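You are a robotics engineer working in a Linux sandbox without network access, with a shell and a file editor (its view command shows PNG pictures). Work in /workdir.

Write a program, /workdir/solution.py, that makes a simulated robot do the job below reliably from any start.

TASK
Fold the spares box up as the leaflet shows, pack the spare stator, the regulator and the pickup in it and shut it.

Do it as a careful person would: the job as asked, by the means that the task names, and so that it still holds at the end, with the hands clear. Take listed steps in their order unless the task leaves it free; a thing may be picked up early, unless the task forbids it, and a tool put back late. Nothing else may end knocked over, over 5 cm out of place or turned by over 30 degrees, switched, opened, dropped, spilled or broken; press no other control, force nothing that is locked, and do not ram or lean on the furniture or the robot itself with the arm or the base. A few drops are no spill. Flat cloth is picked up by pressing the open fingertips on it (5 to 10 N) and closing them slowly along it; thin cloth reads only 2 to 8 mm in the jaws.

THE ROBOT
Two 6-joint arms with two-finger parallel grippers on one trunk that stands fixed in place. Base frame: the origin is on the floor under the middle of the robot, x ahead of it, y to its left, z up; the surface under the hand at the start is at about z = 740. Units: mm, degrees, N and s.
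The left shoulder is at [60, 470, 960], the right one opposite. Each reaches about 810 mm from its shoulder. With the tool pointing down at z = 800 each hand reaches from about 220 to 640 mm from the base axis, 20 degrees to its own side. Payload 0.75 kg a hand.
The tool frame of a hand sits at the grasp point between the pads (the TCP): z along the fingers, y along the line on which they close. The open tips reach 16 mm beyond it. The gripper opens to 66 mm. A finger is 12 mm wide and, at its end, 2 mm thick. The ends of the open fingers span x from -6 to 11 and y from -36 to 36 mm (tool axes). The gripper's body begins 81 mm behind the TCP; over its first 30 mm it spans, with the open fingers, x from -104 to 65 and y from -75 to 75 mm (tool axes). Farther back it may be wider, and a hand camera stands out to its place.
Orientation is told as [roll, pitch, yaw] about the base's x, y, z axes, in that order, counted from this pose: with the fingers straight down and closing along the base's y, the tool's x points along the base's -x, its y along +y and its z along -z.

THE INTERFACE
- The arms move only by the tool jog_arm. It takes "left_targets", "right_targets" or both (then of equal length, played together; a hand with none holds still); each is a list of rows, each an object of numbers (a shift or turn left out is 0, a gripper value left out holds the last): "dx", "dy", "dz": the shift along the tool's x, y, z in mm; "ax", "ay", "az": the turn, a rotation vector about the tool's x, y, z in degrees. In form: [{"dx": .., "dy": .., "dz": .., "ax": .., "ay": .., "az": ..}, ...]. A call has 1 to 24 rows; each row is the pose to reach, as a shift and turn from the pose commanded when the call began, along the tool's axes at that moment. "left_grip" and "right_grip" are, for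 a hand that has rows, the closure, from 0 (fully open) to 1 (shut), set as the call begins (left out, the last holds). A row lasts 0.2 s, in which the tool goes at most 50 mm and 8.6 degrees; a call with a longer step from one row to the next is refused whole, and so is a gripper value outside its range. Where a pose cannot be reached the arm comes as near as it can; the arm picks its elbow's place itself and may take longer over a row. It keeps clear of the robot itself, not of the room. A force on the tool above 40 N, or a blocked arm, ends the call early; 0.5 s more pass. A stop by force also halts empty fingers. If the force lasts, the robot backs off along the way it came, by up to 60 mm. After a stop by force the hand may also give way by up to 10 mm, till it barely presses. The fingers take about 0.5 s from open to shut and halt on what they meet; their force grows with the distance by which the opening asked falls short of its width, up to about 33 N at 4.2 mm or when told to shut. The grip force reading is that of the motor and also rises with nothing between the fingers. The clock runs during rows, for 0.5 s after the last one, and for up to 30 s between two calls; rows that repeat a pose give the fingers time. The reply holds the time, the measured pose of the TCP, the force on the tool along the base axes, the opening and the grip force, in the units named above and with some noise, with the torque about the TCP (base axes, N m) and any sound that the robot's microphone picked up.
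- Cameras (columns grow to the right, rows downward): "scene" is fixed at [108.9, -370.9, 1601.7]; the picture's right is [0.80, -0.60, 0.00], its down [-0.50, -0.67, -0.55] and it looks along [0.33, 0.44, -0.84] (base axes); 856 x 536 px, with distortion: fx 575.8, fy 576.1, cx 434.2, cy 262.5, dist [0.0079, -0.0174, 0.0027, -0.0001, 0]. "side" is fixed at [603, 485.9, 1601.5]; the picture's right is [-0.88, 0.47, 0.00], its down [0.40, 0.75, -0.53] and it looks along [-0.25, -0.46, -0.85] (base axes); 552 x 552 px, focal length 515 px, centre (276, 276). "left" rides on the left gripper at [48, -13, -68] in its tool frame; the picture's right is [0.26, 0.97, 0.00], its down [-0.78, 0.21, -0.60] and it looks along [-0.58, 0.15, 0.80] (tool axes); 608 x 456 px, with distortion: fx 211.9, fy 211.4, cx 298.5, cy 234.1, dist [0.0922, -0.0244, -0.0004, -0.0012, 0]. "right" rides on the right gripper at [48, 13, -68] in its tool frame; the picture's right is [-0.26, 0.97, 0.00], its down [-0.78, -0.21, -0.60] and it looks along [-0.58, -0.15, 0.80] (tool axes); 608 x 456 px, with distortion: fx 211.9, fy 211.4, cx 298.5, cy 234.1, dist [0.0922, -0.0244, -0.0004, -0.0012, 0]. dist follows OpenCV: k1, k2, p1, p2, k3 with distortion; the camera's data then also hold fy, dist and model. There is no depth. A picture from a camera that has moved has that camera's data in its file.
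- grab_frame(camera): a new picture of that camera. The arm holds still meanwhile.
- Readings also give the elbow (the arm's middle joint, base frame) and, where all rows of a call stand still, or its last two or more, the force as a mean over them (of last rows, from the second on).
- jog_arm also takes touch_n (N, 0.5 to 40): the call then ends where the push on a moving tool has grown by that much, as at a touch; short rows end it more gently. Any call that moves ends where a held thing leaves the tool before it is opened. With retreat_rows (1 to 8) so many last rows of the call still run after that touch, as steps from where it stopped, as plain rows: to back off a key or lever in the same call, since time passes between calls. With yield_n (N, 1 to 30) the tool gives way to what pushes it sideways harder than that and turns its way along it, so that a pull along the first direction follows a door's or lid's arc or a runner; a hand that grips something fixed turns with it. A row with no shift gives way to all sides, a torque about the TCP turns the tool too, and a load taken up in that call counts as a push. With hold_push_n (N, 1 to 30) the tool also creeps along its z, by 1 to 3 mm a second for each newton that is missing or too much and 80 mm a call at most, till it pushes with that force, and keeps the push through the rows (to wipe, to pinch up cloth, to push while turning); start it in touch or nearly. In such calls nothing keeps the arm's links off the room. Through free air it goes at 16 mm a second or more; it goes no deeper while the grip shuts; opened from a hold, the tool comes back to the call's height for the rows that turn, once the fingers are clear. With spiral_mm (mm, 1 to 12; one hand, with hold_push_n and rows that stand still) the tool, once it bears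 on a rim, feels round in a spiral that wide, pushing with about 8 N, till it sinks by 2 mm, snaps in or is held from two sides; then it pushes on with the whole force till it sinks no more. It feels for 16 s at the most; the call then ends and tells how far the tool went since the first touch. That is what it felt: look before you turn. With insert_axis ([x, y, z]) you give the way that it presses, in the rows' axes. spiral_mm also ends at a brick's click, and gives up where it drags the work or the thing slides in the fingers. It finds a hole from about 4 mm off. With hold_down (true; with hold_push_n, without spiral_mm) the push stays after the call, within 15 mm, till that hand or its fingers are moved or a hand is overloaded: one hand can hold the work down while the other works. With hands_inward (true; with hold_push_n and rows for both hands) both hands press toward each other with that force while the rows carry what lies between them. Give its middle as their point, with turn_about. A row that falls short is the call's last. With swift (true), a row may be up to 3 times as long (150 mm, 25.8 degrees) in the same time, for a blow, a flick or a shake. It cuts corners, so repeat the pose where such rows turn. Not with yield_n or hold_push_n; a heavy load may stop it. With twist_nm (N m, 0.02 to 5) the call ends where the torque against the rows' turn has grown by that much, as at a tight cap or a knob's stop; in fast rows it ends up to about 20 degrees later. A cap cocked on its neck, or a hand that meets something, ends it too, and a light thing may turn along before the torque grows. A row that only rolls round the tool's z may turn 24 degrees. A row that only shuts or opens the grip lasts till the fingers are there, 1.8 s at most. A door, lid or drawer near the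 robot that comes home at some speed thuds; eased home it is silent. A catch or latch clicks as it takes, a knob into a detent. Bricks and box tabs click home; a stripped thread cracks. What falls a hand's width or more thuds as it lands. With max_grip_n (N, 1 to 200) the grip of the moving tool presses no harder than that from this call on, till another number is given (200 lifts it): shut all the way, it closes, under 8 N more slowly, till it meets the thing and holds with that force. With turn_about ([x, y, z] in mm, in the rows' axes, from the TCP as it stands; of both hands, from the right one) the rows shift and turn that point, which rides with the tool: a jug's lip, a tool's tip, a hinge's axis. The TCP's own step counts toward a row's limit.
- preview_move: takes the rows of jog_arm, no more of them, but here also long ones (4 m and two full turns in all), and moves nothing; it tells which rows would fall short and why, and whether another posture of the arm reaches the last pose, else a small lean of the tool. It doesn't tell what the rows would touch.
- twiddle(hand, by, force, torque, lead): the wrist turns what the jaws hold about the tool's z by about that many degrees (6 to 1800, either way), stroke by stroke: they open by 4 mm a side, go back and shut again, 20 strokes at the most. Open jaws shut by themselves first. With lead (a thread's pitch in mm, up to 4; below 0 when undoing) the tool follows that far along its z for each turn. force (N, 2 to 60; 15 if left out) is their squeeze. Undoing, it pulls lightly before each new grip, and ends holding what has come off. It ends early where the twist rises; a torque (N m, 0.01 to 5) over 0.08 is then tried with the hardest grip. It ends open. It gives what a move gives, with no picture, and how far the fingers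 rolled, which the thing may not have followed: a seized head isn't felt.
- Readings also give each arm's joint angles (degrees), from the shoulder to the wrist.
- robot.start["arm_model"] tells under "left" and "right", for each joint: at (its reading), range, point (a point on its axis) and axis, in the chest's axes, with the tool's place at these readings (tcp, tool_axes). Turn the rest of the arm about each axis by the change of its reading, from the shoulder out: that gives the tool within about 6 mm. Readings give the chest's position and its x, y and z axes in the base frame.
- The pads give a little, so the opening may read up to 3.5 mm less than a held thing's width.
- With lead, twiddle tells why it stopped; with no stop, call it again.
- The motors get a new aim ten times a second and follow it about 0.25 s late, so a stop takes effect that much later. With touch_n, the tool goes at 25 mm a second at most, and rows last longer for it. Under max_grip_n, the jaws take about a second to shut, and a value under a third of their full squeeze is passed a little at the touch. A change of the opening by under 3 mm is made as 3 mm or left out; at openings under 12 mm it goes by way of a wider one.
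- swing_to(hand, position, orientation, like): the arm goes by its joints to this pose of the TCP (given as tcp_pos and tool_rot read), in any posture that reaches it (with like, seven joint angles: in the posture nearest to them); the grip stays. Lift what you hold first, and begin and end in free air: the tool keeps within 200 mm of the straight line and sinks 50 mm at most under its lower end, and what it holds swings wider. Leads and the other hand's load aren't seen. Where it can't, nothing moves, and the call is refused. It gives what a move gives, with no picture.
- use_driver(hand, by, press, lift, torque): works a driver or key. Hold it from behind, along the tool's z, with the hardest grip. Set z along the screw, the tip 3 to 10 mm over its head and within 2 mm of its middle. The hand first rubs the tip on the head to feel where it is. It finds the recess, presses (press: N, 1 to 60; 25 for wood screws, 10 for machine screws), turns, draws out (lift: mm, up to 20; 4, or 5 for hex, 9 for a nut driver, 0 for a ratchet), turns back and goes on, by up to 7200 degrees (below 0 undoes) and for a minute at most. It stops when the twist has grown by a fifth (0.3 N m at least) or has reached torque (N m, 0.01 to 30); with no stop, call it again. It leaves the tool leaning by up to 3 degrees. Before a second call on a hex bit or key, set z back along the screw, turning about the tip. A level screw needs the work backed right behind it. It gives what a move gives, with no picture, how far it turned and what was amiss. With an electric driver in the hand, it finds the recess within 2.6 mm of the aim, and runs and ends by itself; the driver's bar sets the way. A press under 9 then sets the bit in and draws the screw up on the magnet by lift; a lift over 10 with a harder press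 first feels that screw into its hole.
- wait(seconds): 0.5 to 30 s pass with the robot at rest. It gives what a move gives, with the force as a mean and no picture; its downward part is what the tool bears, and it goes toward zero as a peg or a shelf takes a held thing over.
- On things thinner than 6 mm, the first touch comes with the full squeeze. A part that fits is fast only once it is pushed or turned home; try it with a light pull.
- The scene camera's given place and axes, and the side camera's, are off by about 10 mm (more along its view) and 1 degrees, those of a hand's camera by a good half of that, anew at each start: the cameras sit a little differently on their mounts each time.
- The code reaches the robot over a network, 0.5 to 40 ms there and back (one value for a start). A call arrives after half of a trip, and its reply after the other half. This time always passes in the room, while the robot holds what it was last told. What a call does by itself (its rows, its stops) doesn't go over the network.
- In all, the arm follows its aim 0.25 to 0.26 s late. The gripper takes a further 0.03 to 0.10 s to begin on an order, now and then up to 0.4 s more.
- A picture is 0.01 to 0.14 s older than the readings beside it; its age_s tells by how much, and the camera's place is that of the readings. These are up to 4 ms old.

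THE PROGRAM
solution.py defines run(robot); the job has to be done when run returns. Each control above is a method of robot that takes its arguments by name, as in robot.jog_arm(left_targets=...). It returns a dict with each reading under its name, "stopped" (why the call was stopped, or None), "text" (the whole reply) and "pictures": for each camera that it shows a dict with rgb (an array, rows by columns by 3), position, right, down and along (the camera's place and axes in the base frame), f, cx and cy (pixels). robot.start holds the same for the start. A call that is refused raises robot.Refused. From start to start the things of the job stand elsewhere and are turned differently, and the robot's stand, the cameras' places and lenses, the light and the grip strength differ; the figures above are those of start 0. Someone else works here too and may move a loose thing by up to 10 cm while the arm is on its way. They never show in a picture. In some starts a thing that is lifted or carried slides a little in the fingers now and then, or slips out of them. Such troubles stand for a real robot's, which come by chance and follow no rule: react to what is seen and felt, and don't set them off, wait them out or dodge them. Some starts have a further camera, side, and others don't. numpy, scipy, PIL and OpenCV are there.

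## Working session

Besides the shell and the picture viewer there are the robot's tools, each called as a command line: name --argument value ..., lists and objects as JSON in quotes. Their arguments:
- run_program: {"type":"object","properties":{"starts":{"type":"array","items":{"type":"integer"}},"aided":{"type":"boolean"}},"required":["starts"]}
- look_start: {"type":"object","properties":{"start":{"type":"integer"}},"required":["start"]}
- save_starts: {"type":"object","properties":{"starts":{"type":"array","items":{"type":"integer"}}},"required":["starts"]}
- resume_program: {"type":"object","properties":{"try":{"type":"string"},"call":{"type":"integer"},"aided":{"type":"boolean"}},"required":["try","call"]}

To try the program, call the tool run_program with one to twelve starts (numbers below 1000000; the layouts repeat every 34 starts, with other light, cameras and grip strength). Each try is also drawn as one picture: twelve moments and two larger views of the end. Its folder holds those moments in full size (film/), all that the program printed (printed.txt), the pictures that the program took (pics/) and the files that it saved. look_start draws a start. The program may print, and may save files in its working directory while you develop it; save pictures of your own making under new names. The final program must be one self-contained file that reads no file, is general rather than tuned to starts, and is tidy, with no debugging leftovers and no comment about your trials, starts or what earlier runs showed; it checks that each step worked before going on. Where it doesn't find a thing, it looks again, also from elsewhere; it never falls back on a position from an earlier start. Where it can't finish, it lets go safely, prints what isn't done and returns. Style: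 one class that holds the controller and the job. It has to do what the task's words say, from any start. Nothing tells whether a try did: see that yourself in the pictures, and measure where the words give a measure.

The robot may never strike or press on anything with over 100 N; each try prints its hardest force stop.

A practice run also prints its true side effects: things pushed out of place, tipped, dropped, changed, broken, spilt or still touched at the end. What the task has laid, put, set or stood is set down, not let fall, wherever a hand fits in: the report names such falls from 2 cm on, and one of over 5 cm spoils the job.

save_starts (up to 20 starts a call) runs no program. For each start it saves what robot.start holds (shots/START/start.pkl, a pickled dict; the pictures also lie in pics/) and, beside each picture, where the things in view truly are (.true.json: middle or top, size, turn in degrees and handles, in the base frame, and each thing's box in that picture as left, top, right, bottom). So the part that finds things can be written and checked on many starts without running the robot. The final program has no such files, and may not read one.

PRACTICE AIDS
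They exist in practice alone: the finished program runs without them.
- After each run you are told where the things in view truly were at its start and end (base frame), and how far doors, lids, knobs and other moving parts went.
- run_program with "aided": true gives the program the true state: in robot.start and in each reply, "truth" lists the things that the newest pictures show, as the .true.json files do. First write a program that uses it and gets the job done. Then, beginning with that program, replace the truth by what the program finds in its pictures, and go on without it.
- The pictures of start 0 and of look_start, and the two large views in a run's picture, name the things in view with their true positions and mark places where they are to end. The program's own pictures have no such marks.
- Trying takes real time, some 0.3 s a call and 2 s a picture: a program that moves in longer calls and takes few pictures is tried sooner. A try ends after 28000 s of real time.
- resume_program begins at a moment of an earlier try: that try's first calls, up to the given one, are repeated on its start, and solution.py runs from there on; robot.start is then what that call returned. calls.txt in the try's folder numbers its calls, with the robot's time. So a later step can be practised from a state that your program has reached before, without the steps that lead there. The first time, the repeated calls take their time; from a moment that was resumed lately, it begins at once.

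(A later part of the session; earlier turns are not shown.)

run_program --starts '[240,243,246,250,254,255,258,262,266,268,269,270]' --aided true

```text
start 240: the program ran to its end; ended at 1090 s after 772 calls; force stops 0; side effects: none; picture: runs/087_start240/film.png
truly, at the start (base frame, mm): spares box middle [358.0, 72.0, 741.0], turned -13.0 degrees; spare stator middle [469.0, -204.0, 753.0], turned 8.0 degrees; spares box inside top [359.0, 74.0, 743.0], turned -13.0 degrees; regulator middle [348.0, -162.0, 751.0], turned -26.0 degrees; pickup middle [269.0, -272.0, 750.0], turned 32.0 degrees; spares box inner wall middle [322.0, -83.0, 741.0], turned to -0.0 degrees (shut 90.0, open 0.0); spares box left side middle [239.0, 100.0, 741.0], turned to 0.0 degrees (shut 90.0, open 0.0); spares box wall top middle [329.0, -56.0, 741.0], turned to -0.0 degrees (shut 90.0, open 0.0); spares box left front ear middle [216.0, 0.0, 741.0], turned to -0.0 degrees (shut 90.0, open 0.0); spares box right front ear middle [454.0, -55.0, 741.0], turned to -0.0 degrees (shut 90.0, open 0.0); spares box front wall middle [335.0, -27.0, 741.0], turned to -0.0 degrees (shut 90.0, open 0.0); spares box left back ear middle [262.0, 199.0, 741.0], turned to 0.0 degrees (shut 90.0, open 0.0); spares box back wall middle [381.0, 172.0, 741.0], turned to -0.0 degrees (shut 90.0, open 0.0); spares box right side middle [477.0, 45.0, 741.0], turned to 0.0 degrees (shut 90.0, open 0.0); spares box right back ear middle [500.0, 144.0, 741.0], turned to 0.0 degrees (shut 90.0, open 0.0); spares box left lid wing middle [295.0, 295.0, 741.0], turned to 0.0 degrees (shut 90.0, open 0.0)
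truly, at the end (base frame, mm): spares box middle [395.0, -82.0, 741.0], turned 0.0 degrees; spares box inside top [395.0, -80.0, 743.0], turned 0.0 degrees; spares box wall top middle [396.0, -155.0, 793.0], turned to 80.6 degrees (shut 90.0, open 0.0); spares box front wall middle [396.0, -158.0, 767.0], turned to 89.5 degrees (shut 90.0, open 0.0); spares box lid flap middle [396.0, -147.0, 775.0], turned to 88.4 degrees (shut 90.0, open 0.0); spares box inner wall middle [396.0, -151.0, 769.0], turned to 98.5 degrees (shut 90.0, open 0.0); spares box lid middle [395.0, -74.0, 794.0], turned to 91.0 degrees (shut 90.0, open 0.0); spares box left lid wing middle [303.0, -79.0, 775.0], turned to 88.9 degrees (shut 90.0, open 0.0); spares box left side middle [299.0, -82.0, 767.0], turned to 89.5 degrees (shut 90.0, open 0.0); spares box right lid wing middle [488.0, -77.0, 775.0], turned to 88.8 degrees (shut 90.0, open 0.0); spares box right side middle [492.0, -81.0, 767.0], turned to 89.5 degrees (shut 90.0, open 0.0); spares box back wall middle [395.0, -4.0, 767.0], turned to 87.4 degrees (shut 90.0, open 0.0); leaflet middle [659.0, 111.0, 873.0], turned -86.0 degrees; nozzle middle [410.0, -645.0, 764.0], turned 90.0 degrees; nozzle cap middle [326.0, -654.0, 757.0], turned 93.0 degrees; nozzle cap middle [260.0, -654.0, 757.0], turned 90.0 degrees
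truly, parts that move: spares box inner wall turns from 90 (shut) to 0 (open) degrees: -0 at the start, -0 to 105.8 on the way, 98.5 at the end; spares box left side turns from 90 (shut) to 0 (open) degrees: 0 at the start, 0 to 161.3 on the way, 89.5 at the end; spares box wall top turns from 90 (shut) to 0 (open) degrees: -0 at the start, -0.7 to 98.4 on the way, 80.6 at the end; spares box left front ear turns from 90 (shut) to 0 (open) degrees: -0 at the start, -78.9 to 163.7 on the way, 89.6 at the end; spares box right front ear turns from 90 (shut) to 0 (open) degrees: -0 at the start, -78.8 to 163.3 on the way, 89.6 at the end; spares box front wall turns from 90 (shut) to 0 (open) degrees: -0 at the start, -3.1 to 90.6 on the way, 89.5 at the end; spares box left back ear turns from 90 (shut) to 0 (open) degrees: 0 at the start, -78.9 to 162.7 on the way, 89.4 at the end; spares box back wall turns from 90 (shut) to 0 (open) degrees: -0 at the start, -3.3 to 90.5 on the way, 87.4 at the end
Trying to move the stator out of the way: the jaws missed the stator.
Trying to move the stator out of the way: the stator isn't where it was.
DONE 772

start 243: the program ran to its end; ended at 1017 s after 731 calls; force stops 0; side effects: none; picture: runs/087_start243/film.png
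truly, at the start (base frame, mm): spares box middle [319.0, 71.0, 741.0], turned 8.0 degrees; spare stator middle [540.0, -284.0, 753.0], turned 108.0 degrees; spares box inside top [318.0, 73.0, 743.0], turned 8.0 degrees; regulator middle [420.0, -217.0, 751.0], turned -24.0 degrees; pickup middle [379.0, -342.0, 750.0], turned 74.0 degrees; spares box front wall middle [332.0, -31.0, 741.0], turned to -0.0 degrees (shut 90.0, open 0.0); spares box right side middle [440.0, 87.0, 741.0], turned to 0.0 degrees (shut 90.0, open 0.0); spares box wall top middle [336.0, -59.0, 741.0], turned to -0.0 degrees (shut 90.0, open 0.0); spares box right front ear middle [453.0, -15.0, 741.0], turned to -0.0 degrees (shut 90.0, open 0.0); spares box inner wall middle [340.0, -87.0, 741.0], turned to -0.0 degrees (shut 90.0, open 0.0); spares box back wall middle [305.0, 172.0, 741.0], turned to -0.0 degrees (shut 90.0, open 0.0); spares box left side middle [198.0, 55.0, 741.0], turned to -0.0 degrees (shut 90.0, open 0.0); spares box right back ear middle [426.0, 188.0, 741.0], turned to 0.0 degrees (shut 90.0, open 0.0); spares box left front ear middle [211.0, -47.0, 741.0], turned to -0.0 degrees (shut 90.0, open 0.0); spares box left back ear middle [184.0, 156.0, 741.0], turned to 0.0 degrees (shut 90.0, open 0.0); spares box lid middle [292.0, 268.0, 741.0], turned to 0.0 degrees (shut 90.0, open 0.0)
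truly, at the end (base frame, mm): spares box middle [382.0, -84.0, 741.0], turned 4.0 degrees; spares box inside top [382.0, -82.0, 743.0], turned 4.0 degrees; spares box wall top middle [387.0, -157.0, 793.0], turned to 80.9 degrees (shut 90.0, open 0.0); spares box front wall middle [387.0, -160.0, 767.0], turned to 89.5 degrees (shut 90.0, open 0.0); spares box lid flap middle [386.0, -149.0, 774.0], turned to 88.0 degrees (shut 90.0, open 0.0); spares box inner wall middle [386.0, -153.0, 768.0], turned to 98.2 degrees (shut 90.0, open 0.0); spares box lid middle [381.0, -76.0, 794.0], turned to 91.5 degrees (shut 90.0, open 0.0); spares box left lid wing middle [289.0, -86.0, 774.0], turned to 88.5 degrees (shut 90.0, open 0.0); spares box left side middle [285.0, -90.0, 767.0], turned to 89.9 degrees (shut 90.0, open 0.0); spares box right lid wing middle [474.0, -74.0, 774.0], turned to 89.0 degrees (shut 90.0, open 0.0); spares box right side middle [478.0, -77.0, 767.0], turned to 89.8 degrees (shut 90.0, open 0.0); spares box back wall middle [376.0, -6.0, 767.0], turned to 87.4 degrees (shut 90.0, open 0.0); nozzle middle [410.0, -645.0, 764.0], turned 90.0 degrees; leaflet middle [723.0, 219.0, 873.0], turned -89.0 degrees; nozzle cap middle [326.0, -654.0, 757.0], turned 93.0 degrees; primer bottle middle [495.0, -675.0, 785.0], turned -90.0 degrees
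truly, parts that move: spares box front wall turns from 90 (shut) to 0 (open) degrees: -0 at the start, -2.4 to 90.6 on the way, 89.5 at the end; spares box right side turns from 90 (shut) to 0 (open) degrees: 0 at the start, 0 to 161.3 on the way, 89.8 at the end; spares box wall top turns from 90 (shut) to 0 (open) degrees: -0 at the start, -0.5 to 98.5 on the way, 80.9 at the end; spares box right front ear turns from 90 (shut) to 0 (open) degrees: -0 at the start, -78.9 to 163.3 on the way, 89.6 at the end; spares box inner wall turns from 90 (shut) to 0 (open) degrees: -0 at the start, -0 to 107.3 on the way, 98.2 at the end; spares box back wall turns from 90 (shut) to 0 (open) degrees: -0 at the start, -3.9 to 90.5 on the way, 87.4 at the end; spares box left side turns from 90 (shut) to 0 (open) degrees: -0 at the start, -0 to 161.6 on the way, 89.9 at the end; spares box right back ear turns from 90 (shut) to 0 (open) degrees: 0 at the start, -78.9 to 163.3 on the way, 89.4 at the end
DONE 731

start 246: the program ran to its end; ended at 1101 s after 758 calls; force stops 0; side effects: none; picture: runs/087_start246/film.png
truly, at the start (base frame, mm): spares box middle [368.0, 165.0, 741.0], turned 15.0 degrees; spare stator middle [314.0, -234.0, 753.0], turned 27.0 degrees; spares box inside top [368.0, 166.0, 743.0], turned 15.0 degrees; regulator middle [380.0, -119.0, 751.0], turned -2.0 degrees; pickup middle [293.0, -90.0, 750.0], turned 114.0 degrees; spares box front wall middle [394.0, 66.0, 741.0], turned to -0.0 degrees (shut 90.0, open 0.0); spares box wall top middle [401.0, 38.0, 741.0], turned to -0.0 degrees (shut 90.0, open 0.0); spares box left front ear middle [276.0, 35.0, 741.0], turned to -0.0 degrees (shut 90.0, open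 0.0); spares box left side middle [250.0, 134.0, 741.0], turned to 0.0 degrees (shut 90.0, open 0.0); spares box inner wall middle [409.0, 10.0, 741.0], turned to -0.0 degrees (shut 90.0, open 0.0); spares box back wall middle [342.0, 264.0, 741.0], turned to -0.0 degrees (shut 90.0, open 0.0); spares box right front ear middle [512.0, 97.0, 741.0], turned to -0.0 degrees (shut 90.0, open 0.0); spares box left back ear middle [224.0, 232.0, 741.0], turned to 0.0 degrees (shut 90.0, open 0.0); spares box right side middle [486.0, 196.0, 741.0], turned to 0.0 degrees (shut 90.0, open 0.0); spares box right back ear middle [460.0, 294.0, 741.0], turned to 0.0 degrees (shut 90.0, open 0.0); spares box lid middle [317.0, 357.0, 741.0], turned to 0.0 degrees (shut 90.0, open 0.0)
truly, at the end (base frame, mm): spares box middle [390.0, -87.0, 741.0], turned 1.0 degrees; spares box inside top [390.0, -85.0, 743.0], turned 1.0 degrees; spares box wall top middle [392.0, -161.0, 793.0], turned to 79.8 degrees (shut 90.0, open 0.0); spares box front wall middle [392.0, -164.0, 767.0], turned to 89.5 degrees (shut 90.0, open 0.0); spares box lid flap middle [391.0, -152.0, 774.0], turned to 88.2 degrees (shut 90.0, open 0.0); spares box inner wall middle [391.0, -157.0, 769.0], turned to 99.2 degrees (shut 90.0, open 0.0); spares box lid middle [390.0, -80.0, 794.0], turned to 91.3 degrees (shut 90.0, open 0.0); spares box left lid wing middle [298.0, -85.0, 775.0], turned to 88.7 degrees (shut 90.0, open 0.0); spares box left side middle [294.0, -89.0, 767.0], turned to 89.9 degrees (shut 90.0, open 0.0); spares box right lid wing middle [482.0, -82.0, 775.0], turned to 89.7 degrees (shut 90.0, open 0.0); spares box right side middle [487.0, -85.0, 767.0], turned to 89.8 degrees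 (shut 90.0, open 0.0); spares box back wall middle [389.0, -9.0, 767.0], turned to 87.4 degrees (shut 90.0, open 0.0); nozzle middle [410.0, -595.0, 764.0], turned 90.0 degrees; nozzle cap middle [326.0, -604.0, 757.0], turned 93.0 degrees; nozzle cap middle [260.0, -604.0, 757.0], turned 90.0 degrees; primer bottle middle [495.0, -625.0, 785.0], turned -90.0 degrees
truly, parts that move: spares box front wall turns from 90 (shut) to 0 (open) degrees: -0 at the start, -2.2 to 90.6 on the way, 89.5 at the end; spares box wall top turns from 90 (shut) to 0 (open) degrees: -0 at the start, -0.5 to 98.5 on the way, 79.8 at the end; spares box left front ear turns from 90 (shut) to 0 (open) degrees: -0 at the start, -78.9 to 164.1 on the way, 89.6 at the end; spares box left side turns from 90 (shut) to 0 (open) degrees: 0 at the start, 0 to 161.7 on the way, 89.9 at the end; spares box inner wall turns from 90 (shut) to 0 (open) degrees: -0 at the start, -0 to 111 on the way, 99.2 at the end; spares box back wall turns from 90 (shut) to 0 (open) degrees: -0 at the start, -4.7 to 90.5 on the way, 87.4 at the end; spares box right front ear turns from 90 (shut) to 0 (open) degrees: -0 at the start, -78.9 to 164.5 on the way, 89.6 at the end; spares box left back ear turns from 90 (shut) to 0 (open) degrees: 0 at the start, -78.9 to 162.8 on the way, 89.4 at the end
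Trying to shut the box: the box isn't seen where it was.
DONE 758

start 250: the program ran to its end; ended at 1220 s after 893 calls; force stops 0; side effects: none; picture: runs/087_start250/film.png
truly, at the start (base frame, mm): spares box middle [379.0, 93.0, 741.0], turned -178.0 degrees; spare stator middle [504.0, -405.0, 753.0], turned 114.0 degrees; spares box inside top [379.0, 91.0, 743.0], turned -178.0 degrees; regulator middle [308.0, -410.0, 751.0], turned -91.0 degrees; pickup middle [532.0, -262.0, 750.0], turned -103.0 degrees; spares box lid flap middle [389.0, -199.0, 741.0], turned to 0.0 degrees (shut 90.0, open 0.0); spares box right back ear middle [261.0, -13.0, 741.0], turned to 0.0 degrees (shut 90.0, open 0.0); spares box right side middle [257.0, 89.0, 741.0], turned to 0.0 degrees (shut 90.0, open 0.0); spares box lid middle [386.0, -106.0, 741.0], turned to 0.0 degrees (shut 90.0, open 0.0); spares box back wall middle [383.0, -10.0, 741.0], turned to -0.0 degrees (shut 90.0, open 0.0); spares box left lid wing middle [497.0, -106.0, 741.0], turned to 0.0 degrees (shut 90.0, open 0.0); spares box right lid wing middle [274.0, -113.0, 741.0], turned to 0.0 degrees (shut 90.0, open 0.0); spares box right front ear middle [254.0, 191.0, 741.0], turned to -0.0 degrees (shut 90.0, open 0.0); spares box front wall middle [376.0, 195.0, 741.0], turned to -0.0 degrees (shut 90.0, open 0.0); spares box wall top middle [375.0, 224.0, 741.0], turned to -0.0 degrees (shut 90.0, open 0.0); spares box left back ear middle [504.0, -5.0, 741.0], turned to 0.0 degrees (shut 90.0, open 0.0)
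truly, at the end (base frame, mm): spares box middle [400.0, -85.0, 741.0], turned 0.0 degrees; spares box inside top [400.0, -84.0, 743.0], turned 0.0 degrees; spares box wall top middle [401.0, -159.0, 793.0], turned to 79.0 degrees (shut 90.0, open 0.0); spares box front wall middle [401.0, -162.0, 767.0], turned to 89.6 degrees (shut 90.0, open 0.0); spares box inner wall middle [401.0, -155.0, 769.0], turned to 100.0 degrees (shut 90.0, open 0.0); spares box lid flap middle [401.0, -151.0, 769.0], turned to 86.3 degrees (shut 90.0, open 0.0); spares box lid middle [400.0, -78.0, 791.0], turned to 93.5 degrees (shut 90.0, open 0.0); spares box left side middle [303.0, -86.0, 767.0], turned to 89.8 degrees (shut 90.0, open 0.0); spares box left lid wing middle [307.0, -82.0, 772.0], turned to 88.0 degrees (shut 90.0, open 0.0); spares box right lid wing middle [492.0, -80.0, 772.0], turned to 90.0 degrees (shut 90.0, open 0.0); spares box right side middle [497.0, -85.0, 767.0], turned to 89.8 degrees (shut 90.0, open 0.0); spares box back wall middle [399.0, -8.0, 767.0], turned to 87.6 degrees (shut 90.0, open 0.0)
truly, parts that move: spares box lid flap turns from 90 (shut) to 0 (open) degrees: 0 at the start, -1.4 to 133.4 on the way, 86.3 at the end; spares box right back ear turns from 90 (shut) to 0 (open) degrees: 0 at the start, -78.2 to 163.2 on the way, 89.5 at the end; spares box right side turns from 90 (shut) to 0 (open) degrees: 0 at the start, 0 to 161.1 on the way, 89.8 at the end; spares box lid turns from 90 (shut) to 0 (open) degrees: 0 at the start, -0.3 to 93.5 on the way, 93.5 at the end; spares box back wall turns from 90 (shut) to 0 (open) degrees: -0 at the start, -4.6 to 90.5 on the way, 87.6 at the end; spares box left lid wing turns from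 90 (shut) to 0 (open) degrees: 0 at the start, 0 to 170.4 on the way, 88 at the end; spares box right lid wing turns from 90 (shut) to 0 (open) degrees: 0 at the start, 0 to 172 on the way, 90 at the end; spares box right front ear turns from 90 (shut) to 0 (open) degrees: -0 at the start, -78.3 to 162.4 on the way, 89.6 at the end
DONE 893

start 254: the program ran to its end; ended at 1254 s after 885 calls; force stops 1, the hardest at 40 N; side effects: none; picture: runs/087_start254/film.png
truly, at the start (base frame, mm): spares box middle [467.0, 244.0, 741.0], turned 34.0 degrees; spare stator middle [524.0, -177.0, 753.0], turned 73.0 degrees; spares box inside top [467.0, 246.0, 743.0], turned 34.0 degrees; regulator middle [514.0, -57.0, 751.0], turned -65.0 degrees; pickup middle [307.0, -129.0, 750.0], turned 81.0 degrees; spares box left side middle [366.0, 177.0, 741.0], turned to 0.0 degrees (shut 90.0, open 0.0); spares box left back ear middle [310.0, 261.0, 741.0], turned to 0.0 degrees (shut 90.0, open 0.0); spares box left front ear middle [423.0, 91.0, 741.0], turned to -0.0 degrees (shut 90.0, open 0.0); spares box back wall middle [411.0, 329.0, 741.0], turned to -0.0 degrees (shut 90.0, open 0.0); spares box front wall middle [524.0, 159.0, 741.0], turned to -0.0 degrees (shut 90.0, open 0.0); spares box left lid wing middle [263.0, 351.0, 741.0], turned to 0.0 degrees (shut 90.0, open 0.0); spares box wall top middle [540.0, 135.0, 741.0], turned to -0.0 degrees (shut 90.0, open 0.0); spares box lid middle [357.0, 410.0, 741.0], turned to -0.0 degrees (shut 90.0, open 0.0); spares box inner wall middle [556.0, 111.0, 741.0], turned to -0.0 degrees (shut 90.0, open 0.0); spares box right side middle [569.0, 312.0, 741.0], turned to 0.0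 degrees (shut 90.0, open 0.0); spares box right back ear middle [513.0, 397.0, 741.0], turned to 0.0 degrees (shut 90.0, open 0.0)
truly, at the end (base frame, mm): spares box middle [389.0, -81.0, 741.0], turned 2.0 degrees; spares box inside top [389.0, -79.0, 743.0], turned 2.0 degrees; spares box wall top middle [391.0, -154.0, 793.0], turned to 79.6 degrees (shut 90.0, open 0.0); spares box front wall middle [391.0, -158.0, 767.0], turned to 89.5 degrees (shut 90.0, open 0.0); spares box inner wall middle [391.0, -151.0, 769.0], turned to 99.4 degrees (shut 90.0, open 0.0); spares box lid flap middle [391.0, -146.0, 770.0], turned to 86.7 degrees (shut 90.0, open 0.0); spares box lid middle [389.0, -74.0, 792.0], turned to 93.1 degrees (shut 90.0, open 0.0); spares box left lid wing middle [296.0, -79.0, 772.0], turned to 88.0 degrees (shut 90.0, open 0.0); spares box left side middle [292.0, -83.0, 767.0], turned to 89.8 degrees (shut 90.0, open 0.0); nozzle cap middle [376.0, -504.0, 757.0], turned 93.0 degrees; nozzle cap middle [310.0, -504.0, 757.0], turned 90.0 degrees; nozzle middle [460.0, -495.0, 764.0], turned 90.0 degrees; spares box right lid wing middle [481.0, -74.0, 772.0], turned to 88.4 degrees (shut 90.0, open 0.0); spares box right side middle [486.0, -78.0, 767.0], turned to 89.8 degrees (shut 90.0, open 0.0); nozzle middle [460.0, -545.0, 764.0], turned 90.0 degrees; spares box back wall middle [387.0, -3.0, 767.0], turned to 87.5 degrees (shut 90.0, open 0.0)
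truly, parts that move: spares box left side turns from 90 (shut) to 0 (open) degrees: 0 at the start, 0 to 161.4 on the way, 89.8 at the end; spares box left back ear turns from 90 (shut) to 0 (open) degrees: 0 at the start, -78.9 to 162.8 on the way, 89.4 at the end; spares box left front ear turns from 90 (shut) to 0 (open) degrees: -0 at the start, -78.9 to 162.2 on the way, 89.6 at the end; spares box back wall turns from 90 (shut) to 0 (open) degrees: -0 at the start, -2.4 to 90.5 on the way, 87.5 at the end; spares box front wall turns from 90 (shut) to 0 (open) degrees: -0 at the start, -3 to 90.6 on the way, 89.5 at the end; spares box left lid wing turns from 90 (shut) to 0 (open) degrees: 0 at the start, 0 to 172 on the way, 88 at the end; spares box wall top turns from 90 (shut) to 0 (open) degrees: -0 at the start, -0.7 to 98.4 on the way, 79.6 at the end; spares box lid turns from 90 (shut) to 0 (open) degrees: -0 at the start, -0.2 to 93.5 on the way, 93.1 at the end
Trying to raise the near side: stopped in row 3 (right hand): the force on the tool passed its limit at 40 N (the readings are from after the stop); the commanded pose is now the measured one.
Trying to pack the regulator: stopped in row 1 (right hand): the held thing left the tool; the commanded pose is now the measured one.
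DONE 885

start 255: the program ran to its end; ended at 1103 s after 768 calls; force stops 0; side effects: none; picture: runs/087_start255/film.png
truly, at the start (base frame, mm): spares box middle [483.0, 232.0, 741.0], turned 6.0 degrees; spare stator middle [539.0, -62.0, 753.0], turned 159.0 degrees; spares box inside top [483.0, 234.0, 743.0], turned 6.0 degrees; regulator middle [327.0, -107.0, 751.0], turned 111.0 degrees; pickup middle [362.0, -25.0, 750.0], turned -175.0 degrees; spares box left side middle [362.0, 219.0, 741.0], turned to 0.0 degrees (shut 90.0, open 0.0); spares box left back ear middle [351.0, 320.0, 741.0], turned to 0.0 degrees (shut 90.0, open 0.0); spares box left front ear middle [373.0, 117.0, 741.0], turned to -0.0 degrees (shut 90.0, open 0.0); spares box back wall middle [472.0, 334.0, 741.0], turned to -0.0 degrees (shut 90.0, open 0.0); spares box front wall middle [494.0, 131.0, 741.0], turned to -0.0 degrees (shut 90.0, open 0.0); spares box left lid wing middle [350.0, 422.0, 741.0], turned to 0.0 degrees (shut 90.0, open 0.0); spares box wall top middle [498.0, 102.0, 741.0], turned to -0.0 degrees (shut 90.0, open 0.0); spares box inner wall middle [501.0, 74.0, 741.0], turned to -0.0 degrees (shut 90.0, open 0.0); spares box lid middle [462.0, 431.0, 741.0], turned to 0.0 degrees (shut 90.0, open 0.0); spares box right side middle [605.0, 246.0, 741.0], turned to 0.0 degrees (shut 90.0, open 0.0); spares box right back ear middle [593.0, 347.0, 741.0], turned to 0.0 degrees (shut 90.0, open 0.0)
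truly, at the end (base frame, mm): spares box middle [386.0, -94.0, 741.0], turned 1.0 degrees; spares box wall top middle [388.0, -167.0, 793.0], turned to 80.3 degrees (shut 90.0, open 0.0); spares box front wall middle [388.0, -170.0, 767.0], turned to 89.5 degrees (shut 90.0, open 0.0); spares box lid flap middle [388.0, -159.0, 777.0], turned to 88.9 degrees (shut 90.0, open 0.0); spares box inner wall middle [388.0, -163.0, 769.0], turned to 98.7 degrees (shut 90.0, open 0.0); spares box lid middle [386.0, -86.0, 795.0], turned to 90.4 degrees (shut 90.0, open 0.0); spares box left lid wing middle [294.0, -93.0, 776.0], turned to 89.0 degrees (shut 90.0, open 0.0); spares box left side middle [290.0, -96.0, 767.0], turned to 89.5 degrees (shut 90.0, open 0.0); nozzle cap middle [376.0, -504.0, 757.0], turned 93.0 degrees; nozzle cap middle [310.0, -504.0, 757.0], turned 90.0 degrees; nozzle middle [460.0, -495.0, 764.0], turned 90.0 degrees; spares box right lid wing middle [478.0, -88.0, 776.0], turned to 89.9 degrees (shut 90.0, open 0.0); spares box right side middle [483.0, -91.0, 767.0], turned to 89.5 degrees (shut 90.0, open 0.0); nozzle middle [460.0, -545.0, 764.0], turned 90.0 degrees; spares box back wall middle [384.0, -16.0, 767.0], turned to 87.4 degrees (shut 90.0, open 0.0); primer bottle middle [545.0, -525.0, 785.0], turned -90.0 degrees
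truly, parts that move: spares box left side turns from 90 (shut) to 0 (open) degrees: 0 at the start, 0 to 161.7 on the way, 89.5 at the end; spares box left back ear turns from 90 (shut) to 0 (open) degrees: 0 at the start, -78.9 to 164.2 on the way, 89.4 at the end; spares box left front ear turns from 90 (shut) to 0 (open) degrees: -0 at the start, -78.8 to 163 on the way, 89.6 at the end; spares box back wall turns from 90 (shut) to 0 (open) degrees: -0 at the start, -2.8 to 90.5 on the way, 87.4 at the end; spares box front wall turns from 90 (shut) to 0 (open) degrees: -0 at the start, -2.2 to 90.5 on the way, 89.5 at the end; spares box left lid wing turns from 90 (shut) to 0 (open) degrees: 0 at the start, 0 to 172 on the way, 89 at the end; spares box wall top turns from 90 (shut) to 0 (open) degrees: -0 at the start, -0.6 to 98.3 on the way, 80.3 at the end; spares box inner wall turns from 90 (shut) to 0 (open) degrees: -0 at the start, -0.1 to 107.2 on the way, 98.7 at the end
DONE 768

start 258: the program ran to its end; ended at 1145 s after 808 calls; force stops 0; side effects: none; picture: runs/087_start258/film.png
truly, at the start (base frame, mm): spares box middle [498.0, 254.0, 741.0], turned 22.0 degrees; spare stator middle [562.0, -245.0, 753.0], turned 39.0 degrees; spares box inside top [498.0, 255.0, 743.0], turned 22.0 degrees; regulator middle [419.0, -214.0, 751.0], turned 35.0 degrees; pickup middle [443.0, -17.0, 750.0], turned -108.0 degrees; spares box left side middle [385.0, 207.0, 741.0], turned to 0.0 degrees (shut 90.0, open 0.0); spares box left back ear middle [347.0, 301.0, 741.0], turned to 0.0 degrees (shut 90.0, open 0.0); spares box back wall middle [459.0, 348.0, 741.0], turned to -0.0 degrees (shut 90.0, open 0.0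); spares box left front ear middle [424.0, 112.0, 741.0], turned to -0.0 degrees (shut 90.0, open 0.0); spares box front wall middle [537.0, 159.0, 741.0], turned to -0.0 degrees (shut 90.0, open 0.0); spares box left lid wing middle [318.0, 398.0, 741.0], turned to 0.0 degrees (shut 90.0, open 0.0); spares box wall top middle [548.0, 132.0, 741.0], turned to -0.0 degrees (shut 90.0, open 0.0); spares box lid middle [423.0, 438.0, 741.0], turned to 0.0 degrees (shut 90.0, open 0.0); spares box right side middle [611.0, 300.0, 741.0], turned to 0.0 degrees (shut 90.0, open 0.0); spares box inner wall middle [559.0, 106.0, 741.0], turned to -0.0 degrees (shut 90.0, open 0.0); spares box right back ear middle [573.0, 394.0, 741.0], turned to 0.0 degrees (shut 90.0, open 0.0)
truly, at the end (base frame, mm): spares box middle [390.0, -84.0, 741.0], turned 1.0 degrees; spares box inside top [390.0, -82.0, 743.0], turned 1.0 degrees; spares box wall top middle [392.0, -158.0, 793.0], turned to 79.1 degrees (shut 90.0, open 0.0); spares box front wall middle [392.0, -161.0, 767.0], turned to 89.5 degrees (shut 90.0, open 0.0); spares box inner wall middle [392.0, -154.0, 769.0], turned to 99.9 degrees (shut 90.0, open 0.0); spares box lid flap middle [392.0, -149.0, 770.0], turned to 86.9 degrees (shut 90.0, open 0.0); spares box lid middle [390.0, -77.0, 792.0], turned to 92.8 degrees (shut 90.0, open 0.0); spares box left lid wing middle [298.0, -82.0, 772.0], turned to 89.3 degrees (shut 90.0, open 0.0); spares box left side middle [294.0, -86.0, 767.0], turned to 89.6 degrees (shut 90.0, open 0.0); spares box right lid wing middle [482.0, -78.0, 772.0], turned to 89.6 degrees (shut 90.0, open 0.0); spares box right side middle [487.0, -82.0, 767.0], turned to 89.6 degrees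 (shut 90.0, open 0.0); nozzle cap middle [360.0, -554.0, 757.0], turned 90.0 degrees; nozzle cap middle [426.0, -554.0, 757.0], turned 93.0 degrees; spares box back wall middle [388.0, -6.0, 767.0], turned to 87.5 degrees (shut 90.0, open 0.0); nozzle middle [510.0, -595.0, 764.0], turned 90.0 degrees; spare tube middle [360.0, -622.0, 751.0], turned 90.0 degrees
truly, parts that move: spares box left side turns from 90 (shut) to 0 (open) degrees: 0 at the start, 0 to 162 on the way, 89.6 at the end; spares box left back ear turns from 90 (shut) to 0 (open) degrees: 0 at the start, -78.9 to 164.3 on the way, 89.4 at the end; spares box back wall turns from 90 (shut) to 0 (open) degrees: -0 at the start, -5.6 to 90.5 on the way, 87.5 at the end; spares box left front ear turns from 90 (shut) to 0 (open) degrees: -0 at the start, -78.9 to 163.9 on the way, 89.6 at the end; spares box front wall turns from 90 (shut) to 0 (open) degrees: -0 at the start, -3.1 to 90.6 on the way, 89.5 at the end; spares box left lid wing turns from 90 (shut) to 0 (open) degrees: 0 at the start, 0 to 172 on the way, 89.3 at the end; spares box wall top turns from 90 (shut) to 0 (open) degrees: -0 at the start, -0.5 to 98.5 on the way, 79.1 at the end; spares box lid turns from 90 (shut) to 0 (open) degrees: 0 at the start, -0.4 to 92.9 on the way, 92.8 at the end
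DONE 808

start 262: the program ran to its end; ended at 1094 s after 765 calls; force stops 0; side effects: none; picture: runs/087_start262/film.png
truly, at the start (base frame, mm): spares box middle [405.0, 136.0, 741.0], turned 26.0 degrees; spare stator middle [536.0, -95.0, 753.0], turned 160.0 degrees; spares box inside top [404.0, 138.0, 743.0], turned 26.0 degrees; regulator middle [315.0, -99.0, 751.0], turned 115.0 degrees; pickup middle [334.0, -261.0, 750.0], turned 156.0 degrees; spares box left side middle [295.0, 82.0, 741.0], turned to 0.0 degrees (shut 90.0, open 0.0); spares box left back ear middle [250.0, 173.0, 741.0], turned to 0.0 degrees (shut 90.0, open 0.0); spares box left front ear middle [341.0, -10.0, 741.0], turned to -0.0 degrees (shut 90.0, open 0.0); spares box back wall middle [359.0, 228.0, 741.0], turned to -0.0 degrees (shut 90.0, open 0.0); spares box front wall middle [450.0, 45.0, 741.0], turned to -0.0 degrees (shut 90.0, open 0.0); spares box wall top middle [463.0, 19.0, 741.0], turned to -0.0 degrees (shut 90.0, open 0.0); spares box inner wall middle [476.0, -7.0, 741.0], turned to -0.0 degrees (shut 90.0, open 0.0); spares box right side middle [514.0, 191.0, 741.0], turned to 0.0 degrees (shut 90.0, open 0.0); spares box left lid wing middle [215.0, 268.0, 741.0], turned to 0.0 degrees (shut 90.0, open 0.0); spares box lid middle [316.0, 315.0, 741.0], turned to 0.0 degrees (shut 90.0, open 0.0); spares box right back ear middle [469.0, 282.0, 741.0], turned to 0.0 degrees (shut 90.0, open 0.0)
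truly, at the end (base frame, mm): spares box middle [394.0, -79.0, 741.0], turned 1.0 degrees; spares box inside top [394.0, -77.0, 743.0], turned 1.0 degrees; spares box wall top middle [396.0, -153.0, 793.0], turned to 79.7 degrees (shut 90.0, open 0.0); spares box front wall middle [396.0, -156.0, 767.0], turned to 89.5 degrees (shut 90.0, open 0.0); spares box inner wall middle [395.0, -149.0, 769.0], turned to 99.4 degrees (shut 90.0, open 0.0); spares box lid flap middle [395.0, -144.0, 772.0], turned to 87.3 degrees (shut 90.0, open 0.0); spares box lid middle [394.0, -72.0, 793.0], turned to 92.3 degrees (shut 90.0, open 0.0); spares box left lid wing middle [302.0, -77.0, 773.0], turned to 89.9 degrees (shut 90.0, open 0.0); spares box left side middle [298.0, -81.0, 767.0], turned to 89.9 degrees (shut 90.0, open 0.0); spares box right lid wing middle [486.0, -73.0, 773.0], turned to 89.3 degrees (shut 90.0, open 0.0); spares box right side middle [491.0, -77.0, 767.0], turned to 89.8 degrees (shut 90.0, open 0.0); nozzle middle [410.0, -545.0, 764.0], turned 90.0 degrees; nozzle cap middle [326.0, -554.0, 757.0], turned 93.0 degrees; nozzle cap middle [260.0, -554.0, 757.0], turned 90.0 degrees; spares box left back ear middle [325.0, -7.0, 767.0], turned to 89.5 degrees (shut 90.0, open 0.0); spares box back wall middle [393.0, -1.0, 767.0], turned to 87.5 degrees (shut 90.0, open 0.0)
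truly, parts that move: spares box left side turns from 90 (shut) to 0 (open) degrees: 0 at the start, 0 to 161.7 on the way, 89.9 at the end; spares box left back ear turns from 90 (shut) to 0 (open) degrees: 0 at the start, -78.9 to 163.2 on the way, 89.5 at the end; spares box left front ear turns from 90 (shut) to 0 (open) degrees: -0 at the start, -78.8 to 162.6 on the way, 89.6 at the end; spares box back wall turns from 90 (shut) to 0 (open) degrees: -0 at the start, -1.7 to 90.5 on the way, 87.5 at the end; spares box front wall turns from 90 (shut) to 0 (open) degrees: -0 at the start, -2.5 to 90.5 on the way, 89.5 at the end; spares box wall top turns from 90 (shut) to 0 (open) degrees: -0 at the start, -0.6 to 98.5 on the way, 79.7 at the end; spares box inner wall turns from 90 (shut) to 0 (open) degrees: -0 at the start, -0 to 110.7 on the way, 99.4 at the end; spares box right side turns from 90 (shut) to 0 (open) degrees: 0 at the start, 0 to 161.2 on the way, 89.8 at the end
DONE 765

start 266: the program ran to its end; ended at 1282 s after 920 calls; force stops 0; side effects: none; picture: runs/087_start266/film.png
truly, at the start (base frame, mm): spares box middle [417.0, 54.0, 741.0], turned 37.0 degrees; spare stator middle [587.0, -237.0, 753.0], turned -157.0 degrees; spares box inside top [416.0, 55.0, 743.0], turned 37.0 degrees; regulator middle [433.0, -309.0, 751.0], turned 101.0 degrees; pickup middle [294.0, -228.0, 750.0], turned 107.0 degrees; spares box back wall middle [355.0, 135.0, 741.0], turned to -0.0 degrees (shut 90.0, open 0.0); spares box left back ear middle [258.0, 61.0, 741.0], turned to 0.0 degrees (shut 90.0, open 0.0); spares box left side middle [319.0, -20.0, 741.0], turned to 0.0 degrees (shut 90.0, open 0.0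); spares box lid middle [296.0, 213.0, 741.0], turned to -0.0 degrees (shut 90.0, open 0.0); spares box front wall middle [478.0, -28.0, 741.0], turned to -0.0 degrees (shut 90.0, open 0.0); spares box left lid wing middle [205.0, 148.0, 741.0], turned to 0.0 degrees (shut 90.0, open 0.0); spares box right back ear middle [452.0, 208.0, 741.0], turned to 0.0 degrees (shut 90.0, open 0.0); spares box left front ear middle [381.0, -102.0, 741.0], turned to -0.0 degrees (shut 90.0, open 0.0); spares box right side middle [514.0, 127.0, 741.0], turned to -0.0 degrees (shut 90.0, open 0.0); spares box wall top middle [496.0, -51.0, 741.0], turned to -0.0 degrees (shut 90.0, open 0.0); spares box inner wall middle [513.0, -74.0, 741.0], turned to -0.0 degrees (shut 90.0, open 0.0)
truly, at the end (base frame, mm): spares box middle [393.0, -94.0, 741.0], turned 1.0 degrees; spares box wall top middle [393.0, -168.0, 793.0], turned to 80.2 degrees (shut 90.0, open 0.0); spares box front wall middle [393.0, -171.0, 767.0], turned to 89.5 degrees (shut 90.0, open 0.0); spares box lid flap middle [393.0, -160.0, 777.0], turned to 88.8 degrees (shut 90.0, open 0.0); spares box inner wall middle [393.0, -164.0, 769.0], turned to 98.9 degrees (shut 90.0, open 0.0); spares box lid middle [392.0, -87.0, 795.0], turned to 90.5 degrees (shut 90.0, open 0.0); spares box left lid wing middle [300.0, -92.0, 776.0], turned to 89.2 degrees (shut 90.0, open 0.0); spares box left side middle [296.0, -95.0, 767.0], turned to 90.2 degrees (shut 90.0, open 0.0); spares box right lid wing middle [485.0, -90.0, 776.0], turned to 89.4 degrees (shut 90.0, open 0.0); spares box right side middle [489.0, -93.0, 767.0], turned to 90.1 degrees (shut 90.0, open 0.0); spares box back wall middle [392.0,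 -17.0, 767.0], turned to 87.4 degrees (shut 90.0, open 0.0); nozzle cap middle [376.0, -704.0, 757.0], turned 93.0 degrees; nozzle middle [460.0, -695.0, 764.0], turned 90.0 degrees
truly, parts that move: spares box back wall turns from 90 (shut) to 0 (open) degrees: -0 at the start, -5.3 to 90.5 on the way, 87.4 at the end; spares box left back ear turns from 90 (shut) to 0 (open) degrees: 0 at the start, -78.9 to 163.4 on the way, 89.5 at the end; spares box left side turns from 90 (shut) to 0 (open) degrees: 0 at the start, 0 to 162 on the way, 90.2 at the end; spares box lid turns from 90 (shut) to 0 (open) degrees: -0 at the start, -0.3 to 92.2 on the way, 90.5 at the end; spares box front wall turns from 90 (shut) to 0 (open) degrees: -0 at the start, -3.7 to 90.6 on the way, 89.5 at the end; spares box left lid wing turns from 90 (shut) to 0 (open) degrees: 0 at the start, 0 to 172 on the way, 89.2 at the end; spares box right back ear turns from 90 (shut) to 0 (open) degrees: 0 at the start, -78.8 to 163.1 on the way, 89.5 at the end; spares box left front ear turns from 90 (shut) to 0 (open) degrees: -0 at the start, -78.9 to 165.1 on the way, 89.6 at the end
Trying to pack the stator: stopped in row 4 (right hand): the held thing left the tool; the commanded pose is now the measured one.
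DONE 920

start 268: the program ran to its end; ended at 1175 s after 779 calls; force stops 1, the hardest at 40 N; side effects: none; picture: runs/087_start268/film.png
truly, at the start (base frame, mm): spares box middle [381.0, -17.0, 741.0], turned 35.0 degrees; spare stator middle [502.0, -373.0, 753.0], turned 78.0 degrees; spares box inside top [380.0, -16.0, 743.0], turned 35.0 degrees; regulator middle [294.0, -235.0, 751.0], turned -1.0 degrees; pickup middle [337.0, -368.0, 750.0], turned 32.0 degrees; spares box left back ear middle [223.0, -4.0, 741.0], turned to 0.0 degrees (shut 90.0, open 0.0); spares box back wall middle [322.0, 66.0, 741.0], turned to -0.0 degrees (shut 90.0, open 0.0); spares box left side middle [282.0, -88.0, 741.0], turned to 0.0 degrees (shut 90.0, open 0.0); spares box left lid wing middle [173.0, 84.0, 741.0], turned to 0.0 degrees (shut 90.0, open 0.0); spares box lid middle [266.0, 146.0, 741.0], turned to -0.0 degrees (shut 90.0, open 0.0); spares box right back ear middle [422.0, 136.0, 741.0], turned to 0.0 degrees (shut 90.0, open 0.0); spares box left front ear middle [341.0, -171.0, 741.0], turned to -0.0 degrees (shut 90.0, open 0.0); spares box front wall middle [440.0, -101.0, 741.0], turned to -0.0 degrees (shut 90.0, open 0.0); spares box right side middle [481.0, 53.0, 741.0], turned to 0.0 degrees (shut 90.0, open 0.0); spares box right lid wing middle [356.0, 212.0, 741.0], turned to 0.0 degrees (shut 90.0, open 0.0); spares box wall top middle [457.0, -124.0, 741.0], turned to -0.0 degrees (shut 90.0, open 0.0)
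truly, at the end (base frame, mm): spares box middle [387.0, -81.0, 741.0], turned 2.0 degrees; spares box inside top [387.0, -80.0, 743.0], turned 2.0 degrees; spares box wall top middle [390.0, -155.0, 793.0], turned to 79.2 degrees (shut 90.0, open 0.0); spares box front wall middle [390.0, -158.0, 767.0], turned to 89.6 degrees (shut 90.0, open 0.0); spares box inner wall middle [390.0, -151.0, 769.0], turned to 99.8 degrees (shut 90.0, open 0.0); spares box lid flap middle [390.0, -147.0, 770.0], turned to 86.8 degrees (shut 90.0, open 0.0); spares box lid middle [387.0, -74.0, 792.0], turned to 92.9 degrees (shut 90.0, open 0.0); spares box left lid wing middle [295.0, -81.0, 772.0], turned to 88.9 degrees (shut 90.0, open 0.0); spares box left side middle [291.0, -85.0, 767.0], turned to 89.6 degrees (shut 90.0, open 0.0); spares box right lid wing middle [479.0, -74.0, 772.0], turned to 89.9 degrees (shut 90.0, open 0.0); spares box right side middle [484.0, -78.0, 767.0], turned to 90.1 degrees (shut 90.0, open 0.0); spares box back wall middle [384.0, -4.0, 767.0], turned to 87.5 degrees (shut 90.0, open 0.0)
truly, parts that move: spares box left back ear turns from 90 (shut) to 0 (open) degrees: 0 at the start, -77.1 to 162.7 on the way, 89.4 at the end; spares box back wall turns from 90 (shut) to 0 (open) degrees: -0 at the start, -2.4 to 90.5 on the way, 87.5 at the end; spares box left side turns from 90 (shut) to 0 (open) degrees: 0 at the start, 0 to 160.8 on the way, 89.6 at the end; spares box left lid wing turns from 90 (shut) to 0 (open) degrees: 0 at the start, 0 to 172 on the way, 88.9 at the end; spares box lid turns from 90 (shut) to 0 (open) degrees: -0 at the start, -0.3 to 93 on the way, 92.9 at the end; spares box right back ear turns from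 90 (shut) to 0 (open) degrees: 0 at the start, -78.8 to 164.6 on the way, 89.5 at the end; spares box left front ear turns from 90 (shut) to 0 (open) degrees: -0 at the start, -77.1 to 162.9 on the way, 89.6 at the end; spares box front wall turns from 90 (shut) to 0 (open) degrees: -0 at the start, -2.2 to 90.6 on the way, 89.6 at the end
Trying to raise the near side: stopped in row 4 (right hand): the force on the tool passed its limit at 40 N (the readings are from after the stop); the commanded pose is now the measured one.
Trying to pack the stator: the jaws missed the stator.
Trying to pack the stator: the stator isn't where it was.
DONE 779

start 269: the program ran to its end; ended at 1039 s after 753 calls; force stops 0; side effects: none; picture: runs/087_start269/film.png
truly, at the start (base frame, mm): spares box middle [402.0, 1.0, 741.0], turned -8.0 degrees; spare stator middle [501.0, -254.0, 753.0], turned 130.0 degrees; spares box inside top [402.0, 3.0, 743.0], turned -8.0 degrees; regulator middle [375.0, -245.0, 751.0], turned -80.0 degrees; pickup middle [308.0, -364.0, 750.0], turned -131.0 degrees; spares box inner wall middle [379.0, -157.0, 741.0], turned to -0.0 degrees (shut 90.0, open 0.0); spares box wall top middle [383.0, -129.0, 741.0], turned to -0.0 degrees (shut 90.0, open 0.0); spares box front wall middle [387.0, -100.0, 741.0], turned to -0.0 degrees (shut 90.0, open 0.0); spares box left side middle [281.0, 18.0, 741.0], turned to 0.0 degrees (shut 90.0, open 0.0); spares box right front ear middle [508.0, -118.0, 741.0], turned to -0.0 degrees (shut 90.0, open 0.0); spares box left front ear middle [267.0, -83.0, 741.0], turned to -0.0 degrees (shut 90.0, open 0.0); spares box left back ear middle [295.0, 119.0, 741.0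], turned to 0.0 degrees (shut 90.0, open 0.0); spares box back wall middle [416.0, 102.0, 741.0], turned to -0.0 degrees (shut 90.0, open 0.0); spares box left lid wing middle [320.0, 217.0, 741.0], turned to 0.0 degrees (shut 90.0, open 0.0); spares box right side middle [523.0, -16.0, 741.0], turned to 0.0 degrees (shut 90.0, open 0.0); spares box lid middle [430.0, 198.0, 741.0], turned to 0.0 degrees (shut 90.0, open 0.0)
truly, at the end (base frame, mm): spares box middle [390.0, -81.0, 741.0], turned 1.0 degrees; spares box inside top [389.0, -79.0, 743.0], turned 1.0 degrees; spares box wall top middle [391.0, -154.0, 793.0], turned to 80.0 degrees (shut 90.0, open 0.0); spares box front wall middle [391.0, -158.0, 767.0], turned to 89.5 degrees (shut 90.0, open 0.0); spares box lid flap middle [391.0, -146.0, 774.0], turned to 88.0 degrees (shut 90.0, open 0.0); spares box inner wall middle [391.0, -151.0, 769.0], turned to 99.0 degrees (shut 90.0, open 0.0); spares box lid middle [389.0, -74.0, 794.0], turned to 91.5 degrees (shut 90.0, open 0.0); spares box left lid wing middle [297.0, -79.0, 774.0], turned to 88.9 degrees (shut 90.0, open 0.0); spares box left side middle [293.0, -83.0, 767.0], turned to 89.5 degrees (shut 90.0, open 0.0); spares box right lid wing middle [482.0, -75.0, 774.0], turned to 89.0 degrees (shut 90.0, open 0.0); spares box right side middle [486.0, -79.0, 767.0], turned to 89.5 degrees (shut 90.0, open 0.0); spares box back wall middle [388.0, -3.0, 767.0], turned to 87.4 degrees (shut 90.0, open 0.0); leaflet middle [679.0, 42.0, 873.0], turned -97.0 degrees; nozzle middle [410.0, -695.0, 764.0], turned 90.0 degrees; nozzle cap middle [326.0, -704.0, 757.0], turned 93.0 degrees
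truly, parts that move: spares box inner wall turns from 90 (shut) to 0 (open) degrees: -0 at the start, -0 to 108.7 on the way, 99 at the end; spares box wall top turns from 90 (shut) to 0 (open) degrees: -0 at the start, -0.6 to 98.5 on the way, 80 at the end; spares box front wall turns from 90 (shut) to 0 (open) degrees: -0 at the start, -3 to 90.6 on the way, 89.5 at the end; spares box left side turns from 90 (shut) to 0 (open) degrees: 0 at the start, 0 to 161.4 on the way, 89.5 at the end; spares box right front ear turns from 90 (shut) to 0 (open) degrees: -0 at the start, -78.4 to 163.9 on the way, 89.6 at the end; spares box left front ear turns from 90 (shut) to 0 (open) degrees: -0 at the start, -78.8 to 163.5 on the way, 89.6 at the end; spares box left back ear turns from 90 (shut) to 0 (open) degrees: 0 at the start, -78.9 to 163.5 on the way, 89.4 at the end; spares box back wall turns from 90 (shut) to 0 (open) degrees: -0 at the start, -5.3 to 90.5 on the way, 87.4 at the end
DONE 753

start 270: the program ran to its end; ended at 1276 s after 786 calls; force stops 0; side effects: none; picture: runs/087_start270/film.png
truly, at the start (base frame, mm): spares box middle [305.0, 21.0, 741.0], turned 2.0 degrees; spare stator middle [473.0, -271.0, 753.0], turned 83.0 degrees; spares box inside top [305.0, 23.0, 743.0], turned 2.0 degrees; regulator middle [317.0, -230.0, 751.0], turned 177.0 degrees; pickup middle [316.0, -378.0, 750.0], turned -56.0 degrees; spares box front wall middle [309.0, -81.0, 741.0], turned to -0.0 degrees (shut 90.0, open 0.0); spares box right side middle [427.0, 26.0, 741.0], turned to 0.0 degrees (shut 90.0, open 0.0); spares box wall top middle [311.0, -110.0, 741.0], turned to -0.0 degrees (shut 90.0, open 0.0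); spares box right front ear middle [431.0, -76.0, 741.0], turned to -0.0 degrees (shut 90.0, open 0.0); spares box inner wall middle [312.0, -138.0, 741.0], turned to -0.0 degrees (shut 90.0, open 0.0); spares box back wall middle [301.0, 123.0, 741.0], turned to -0.0 degrees (shut 90.0, open 0.0); spares box right back ear middle [423.0, 128.0, 741.0], turned to 0.0 degrees (shut 90.0, open 0.0); spares box left side middle [183.0, 16.0, 741.0], turned to 0.0 degrees (shut 90.0, open 0.0); spares box left front ear middle [187.0, -86.0, 741.0], turned to -0.0 degrees (shut 90.0, open 0.0); leaflet middle [620.0, 28.0, 873.0], turned -90.0 degrees; spares box left back ear middle [179.0, 118.0, 741.0], turned to 0.0 degrees (shut 90.0, open 0.0)
truly, at the end (base frame, mm): spares box middle [381.0, -81.0, 741.0], turned 3.0 degrees; spares box inside top [381.0, -79.0, 743.0], turned 3.0 degrees; spares box wall top middle [385.0, -154.0, 793.0], turned to 80.7 degrees (shut 90.0, open 0.0); spares box front wall middle [385.0, -158.0, 767.0], turned to 89.5 degrees (shut 90.0, open 0.0); spares box lid flap middle [384.0, -146.0, 774.0], turned to 88.0 degrees (shut 90.0, open 0.0); spares box inner wall middle [384.0, -151.0, 769.0], turned to 98.4 degrees (shut 90.0, open 0.0); spares box lid middle [381.0, -74.0, 794.0], turned to 91.6 degrees (shut 90.0, open 0.0); spares box left lid wing middle [288.0, -82.0, 774.0], turned to 88.2 degrees (shut 90.0, open 0.0); spares box left side middle [284.0, -86.0, 767.0], turned to 89.9 degrees (shut 90.0, open 0.0); spares box right lid wing middle [473.0, -72.0, 774.0], turned to 89.1 degrees (shut 90.0, open 0.0); spares box right side middle [477.0, -76.0, 767.0], turned to 89.8 degrees (shut 90.0, open 0.0);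 spares box back wall middle [377.0, -3.0, 767.0], turned to 87.4 degrees (shut 90.0, open 0.0); leaflet middle [620.0, 28.0, 873.0], turned -90.0 degrees; nozzle middle [360.0, -695.0, 764.0], turned 90.0 degrees
truly, parts that move: spares box front wall turns from 90 (shut) to 0 (open) degrees: -0 at the start, -3.1 to 90.6 on the way, 89.5 at the end; spares box right side turns from 90 (shut) to 0 (open) degrees: 0 at the start, 0 to 161 on the way, 89.8 at the end; spares box wall top turns from 90 (shut) to 0 (open) degrees: -0 at the start, -0.6 to 98.5 on the way, 80.7 at the end; spares box right front ear turns from 90 (shut) to 0 (open) degrees: -0 at the start, -78 to 162.3 on the way, 89.6 at the end; spares box inner wall turns from 90 (shut) to 0 (open) degrees: -0 at the start, -0 to 104.8 on the way, 98.4 at the end; spares box back wall turns from 90 (shut) to 0 (open) degrees: -0 at the start, -2.5 to 90.5 on the way, 87.4 at the end; spares box right back ear turns from 90 (shut) to 0 (open) degrees: 0 at the start, -77.9 to 164.6 on the way, 89.4 at the end; spares box left side turns from 90 (shut) to 0 (open) degrees: 0 at the start, 0 to 161.5 on the way, 89.9 at the end
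Trying to pack the stator: the jaws missed the stator.
Trying to pack the stator: the stator isn't where it was.
Trying to pack the stator: not all parts are to be seen.
DONE 786
```

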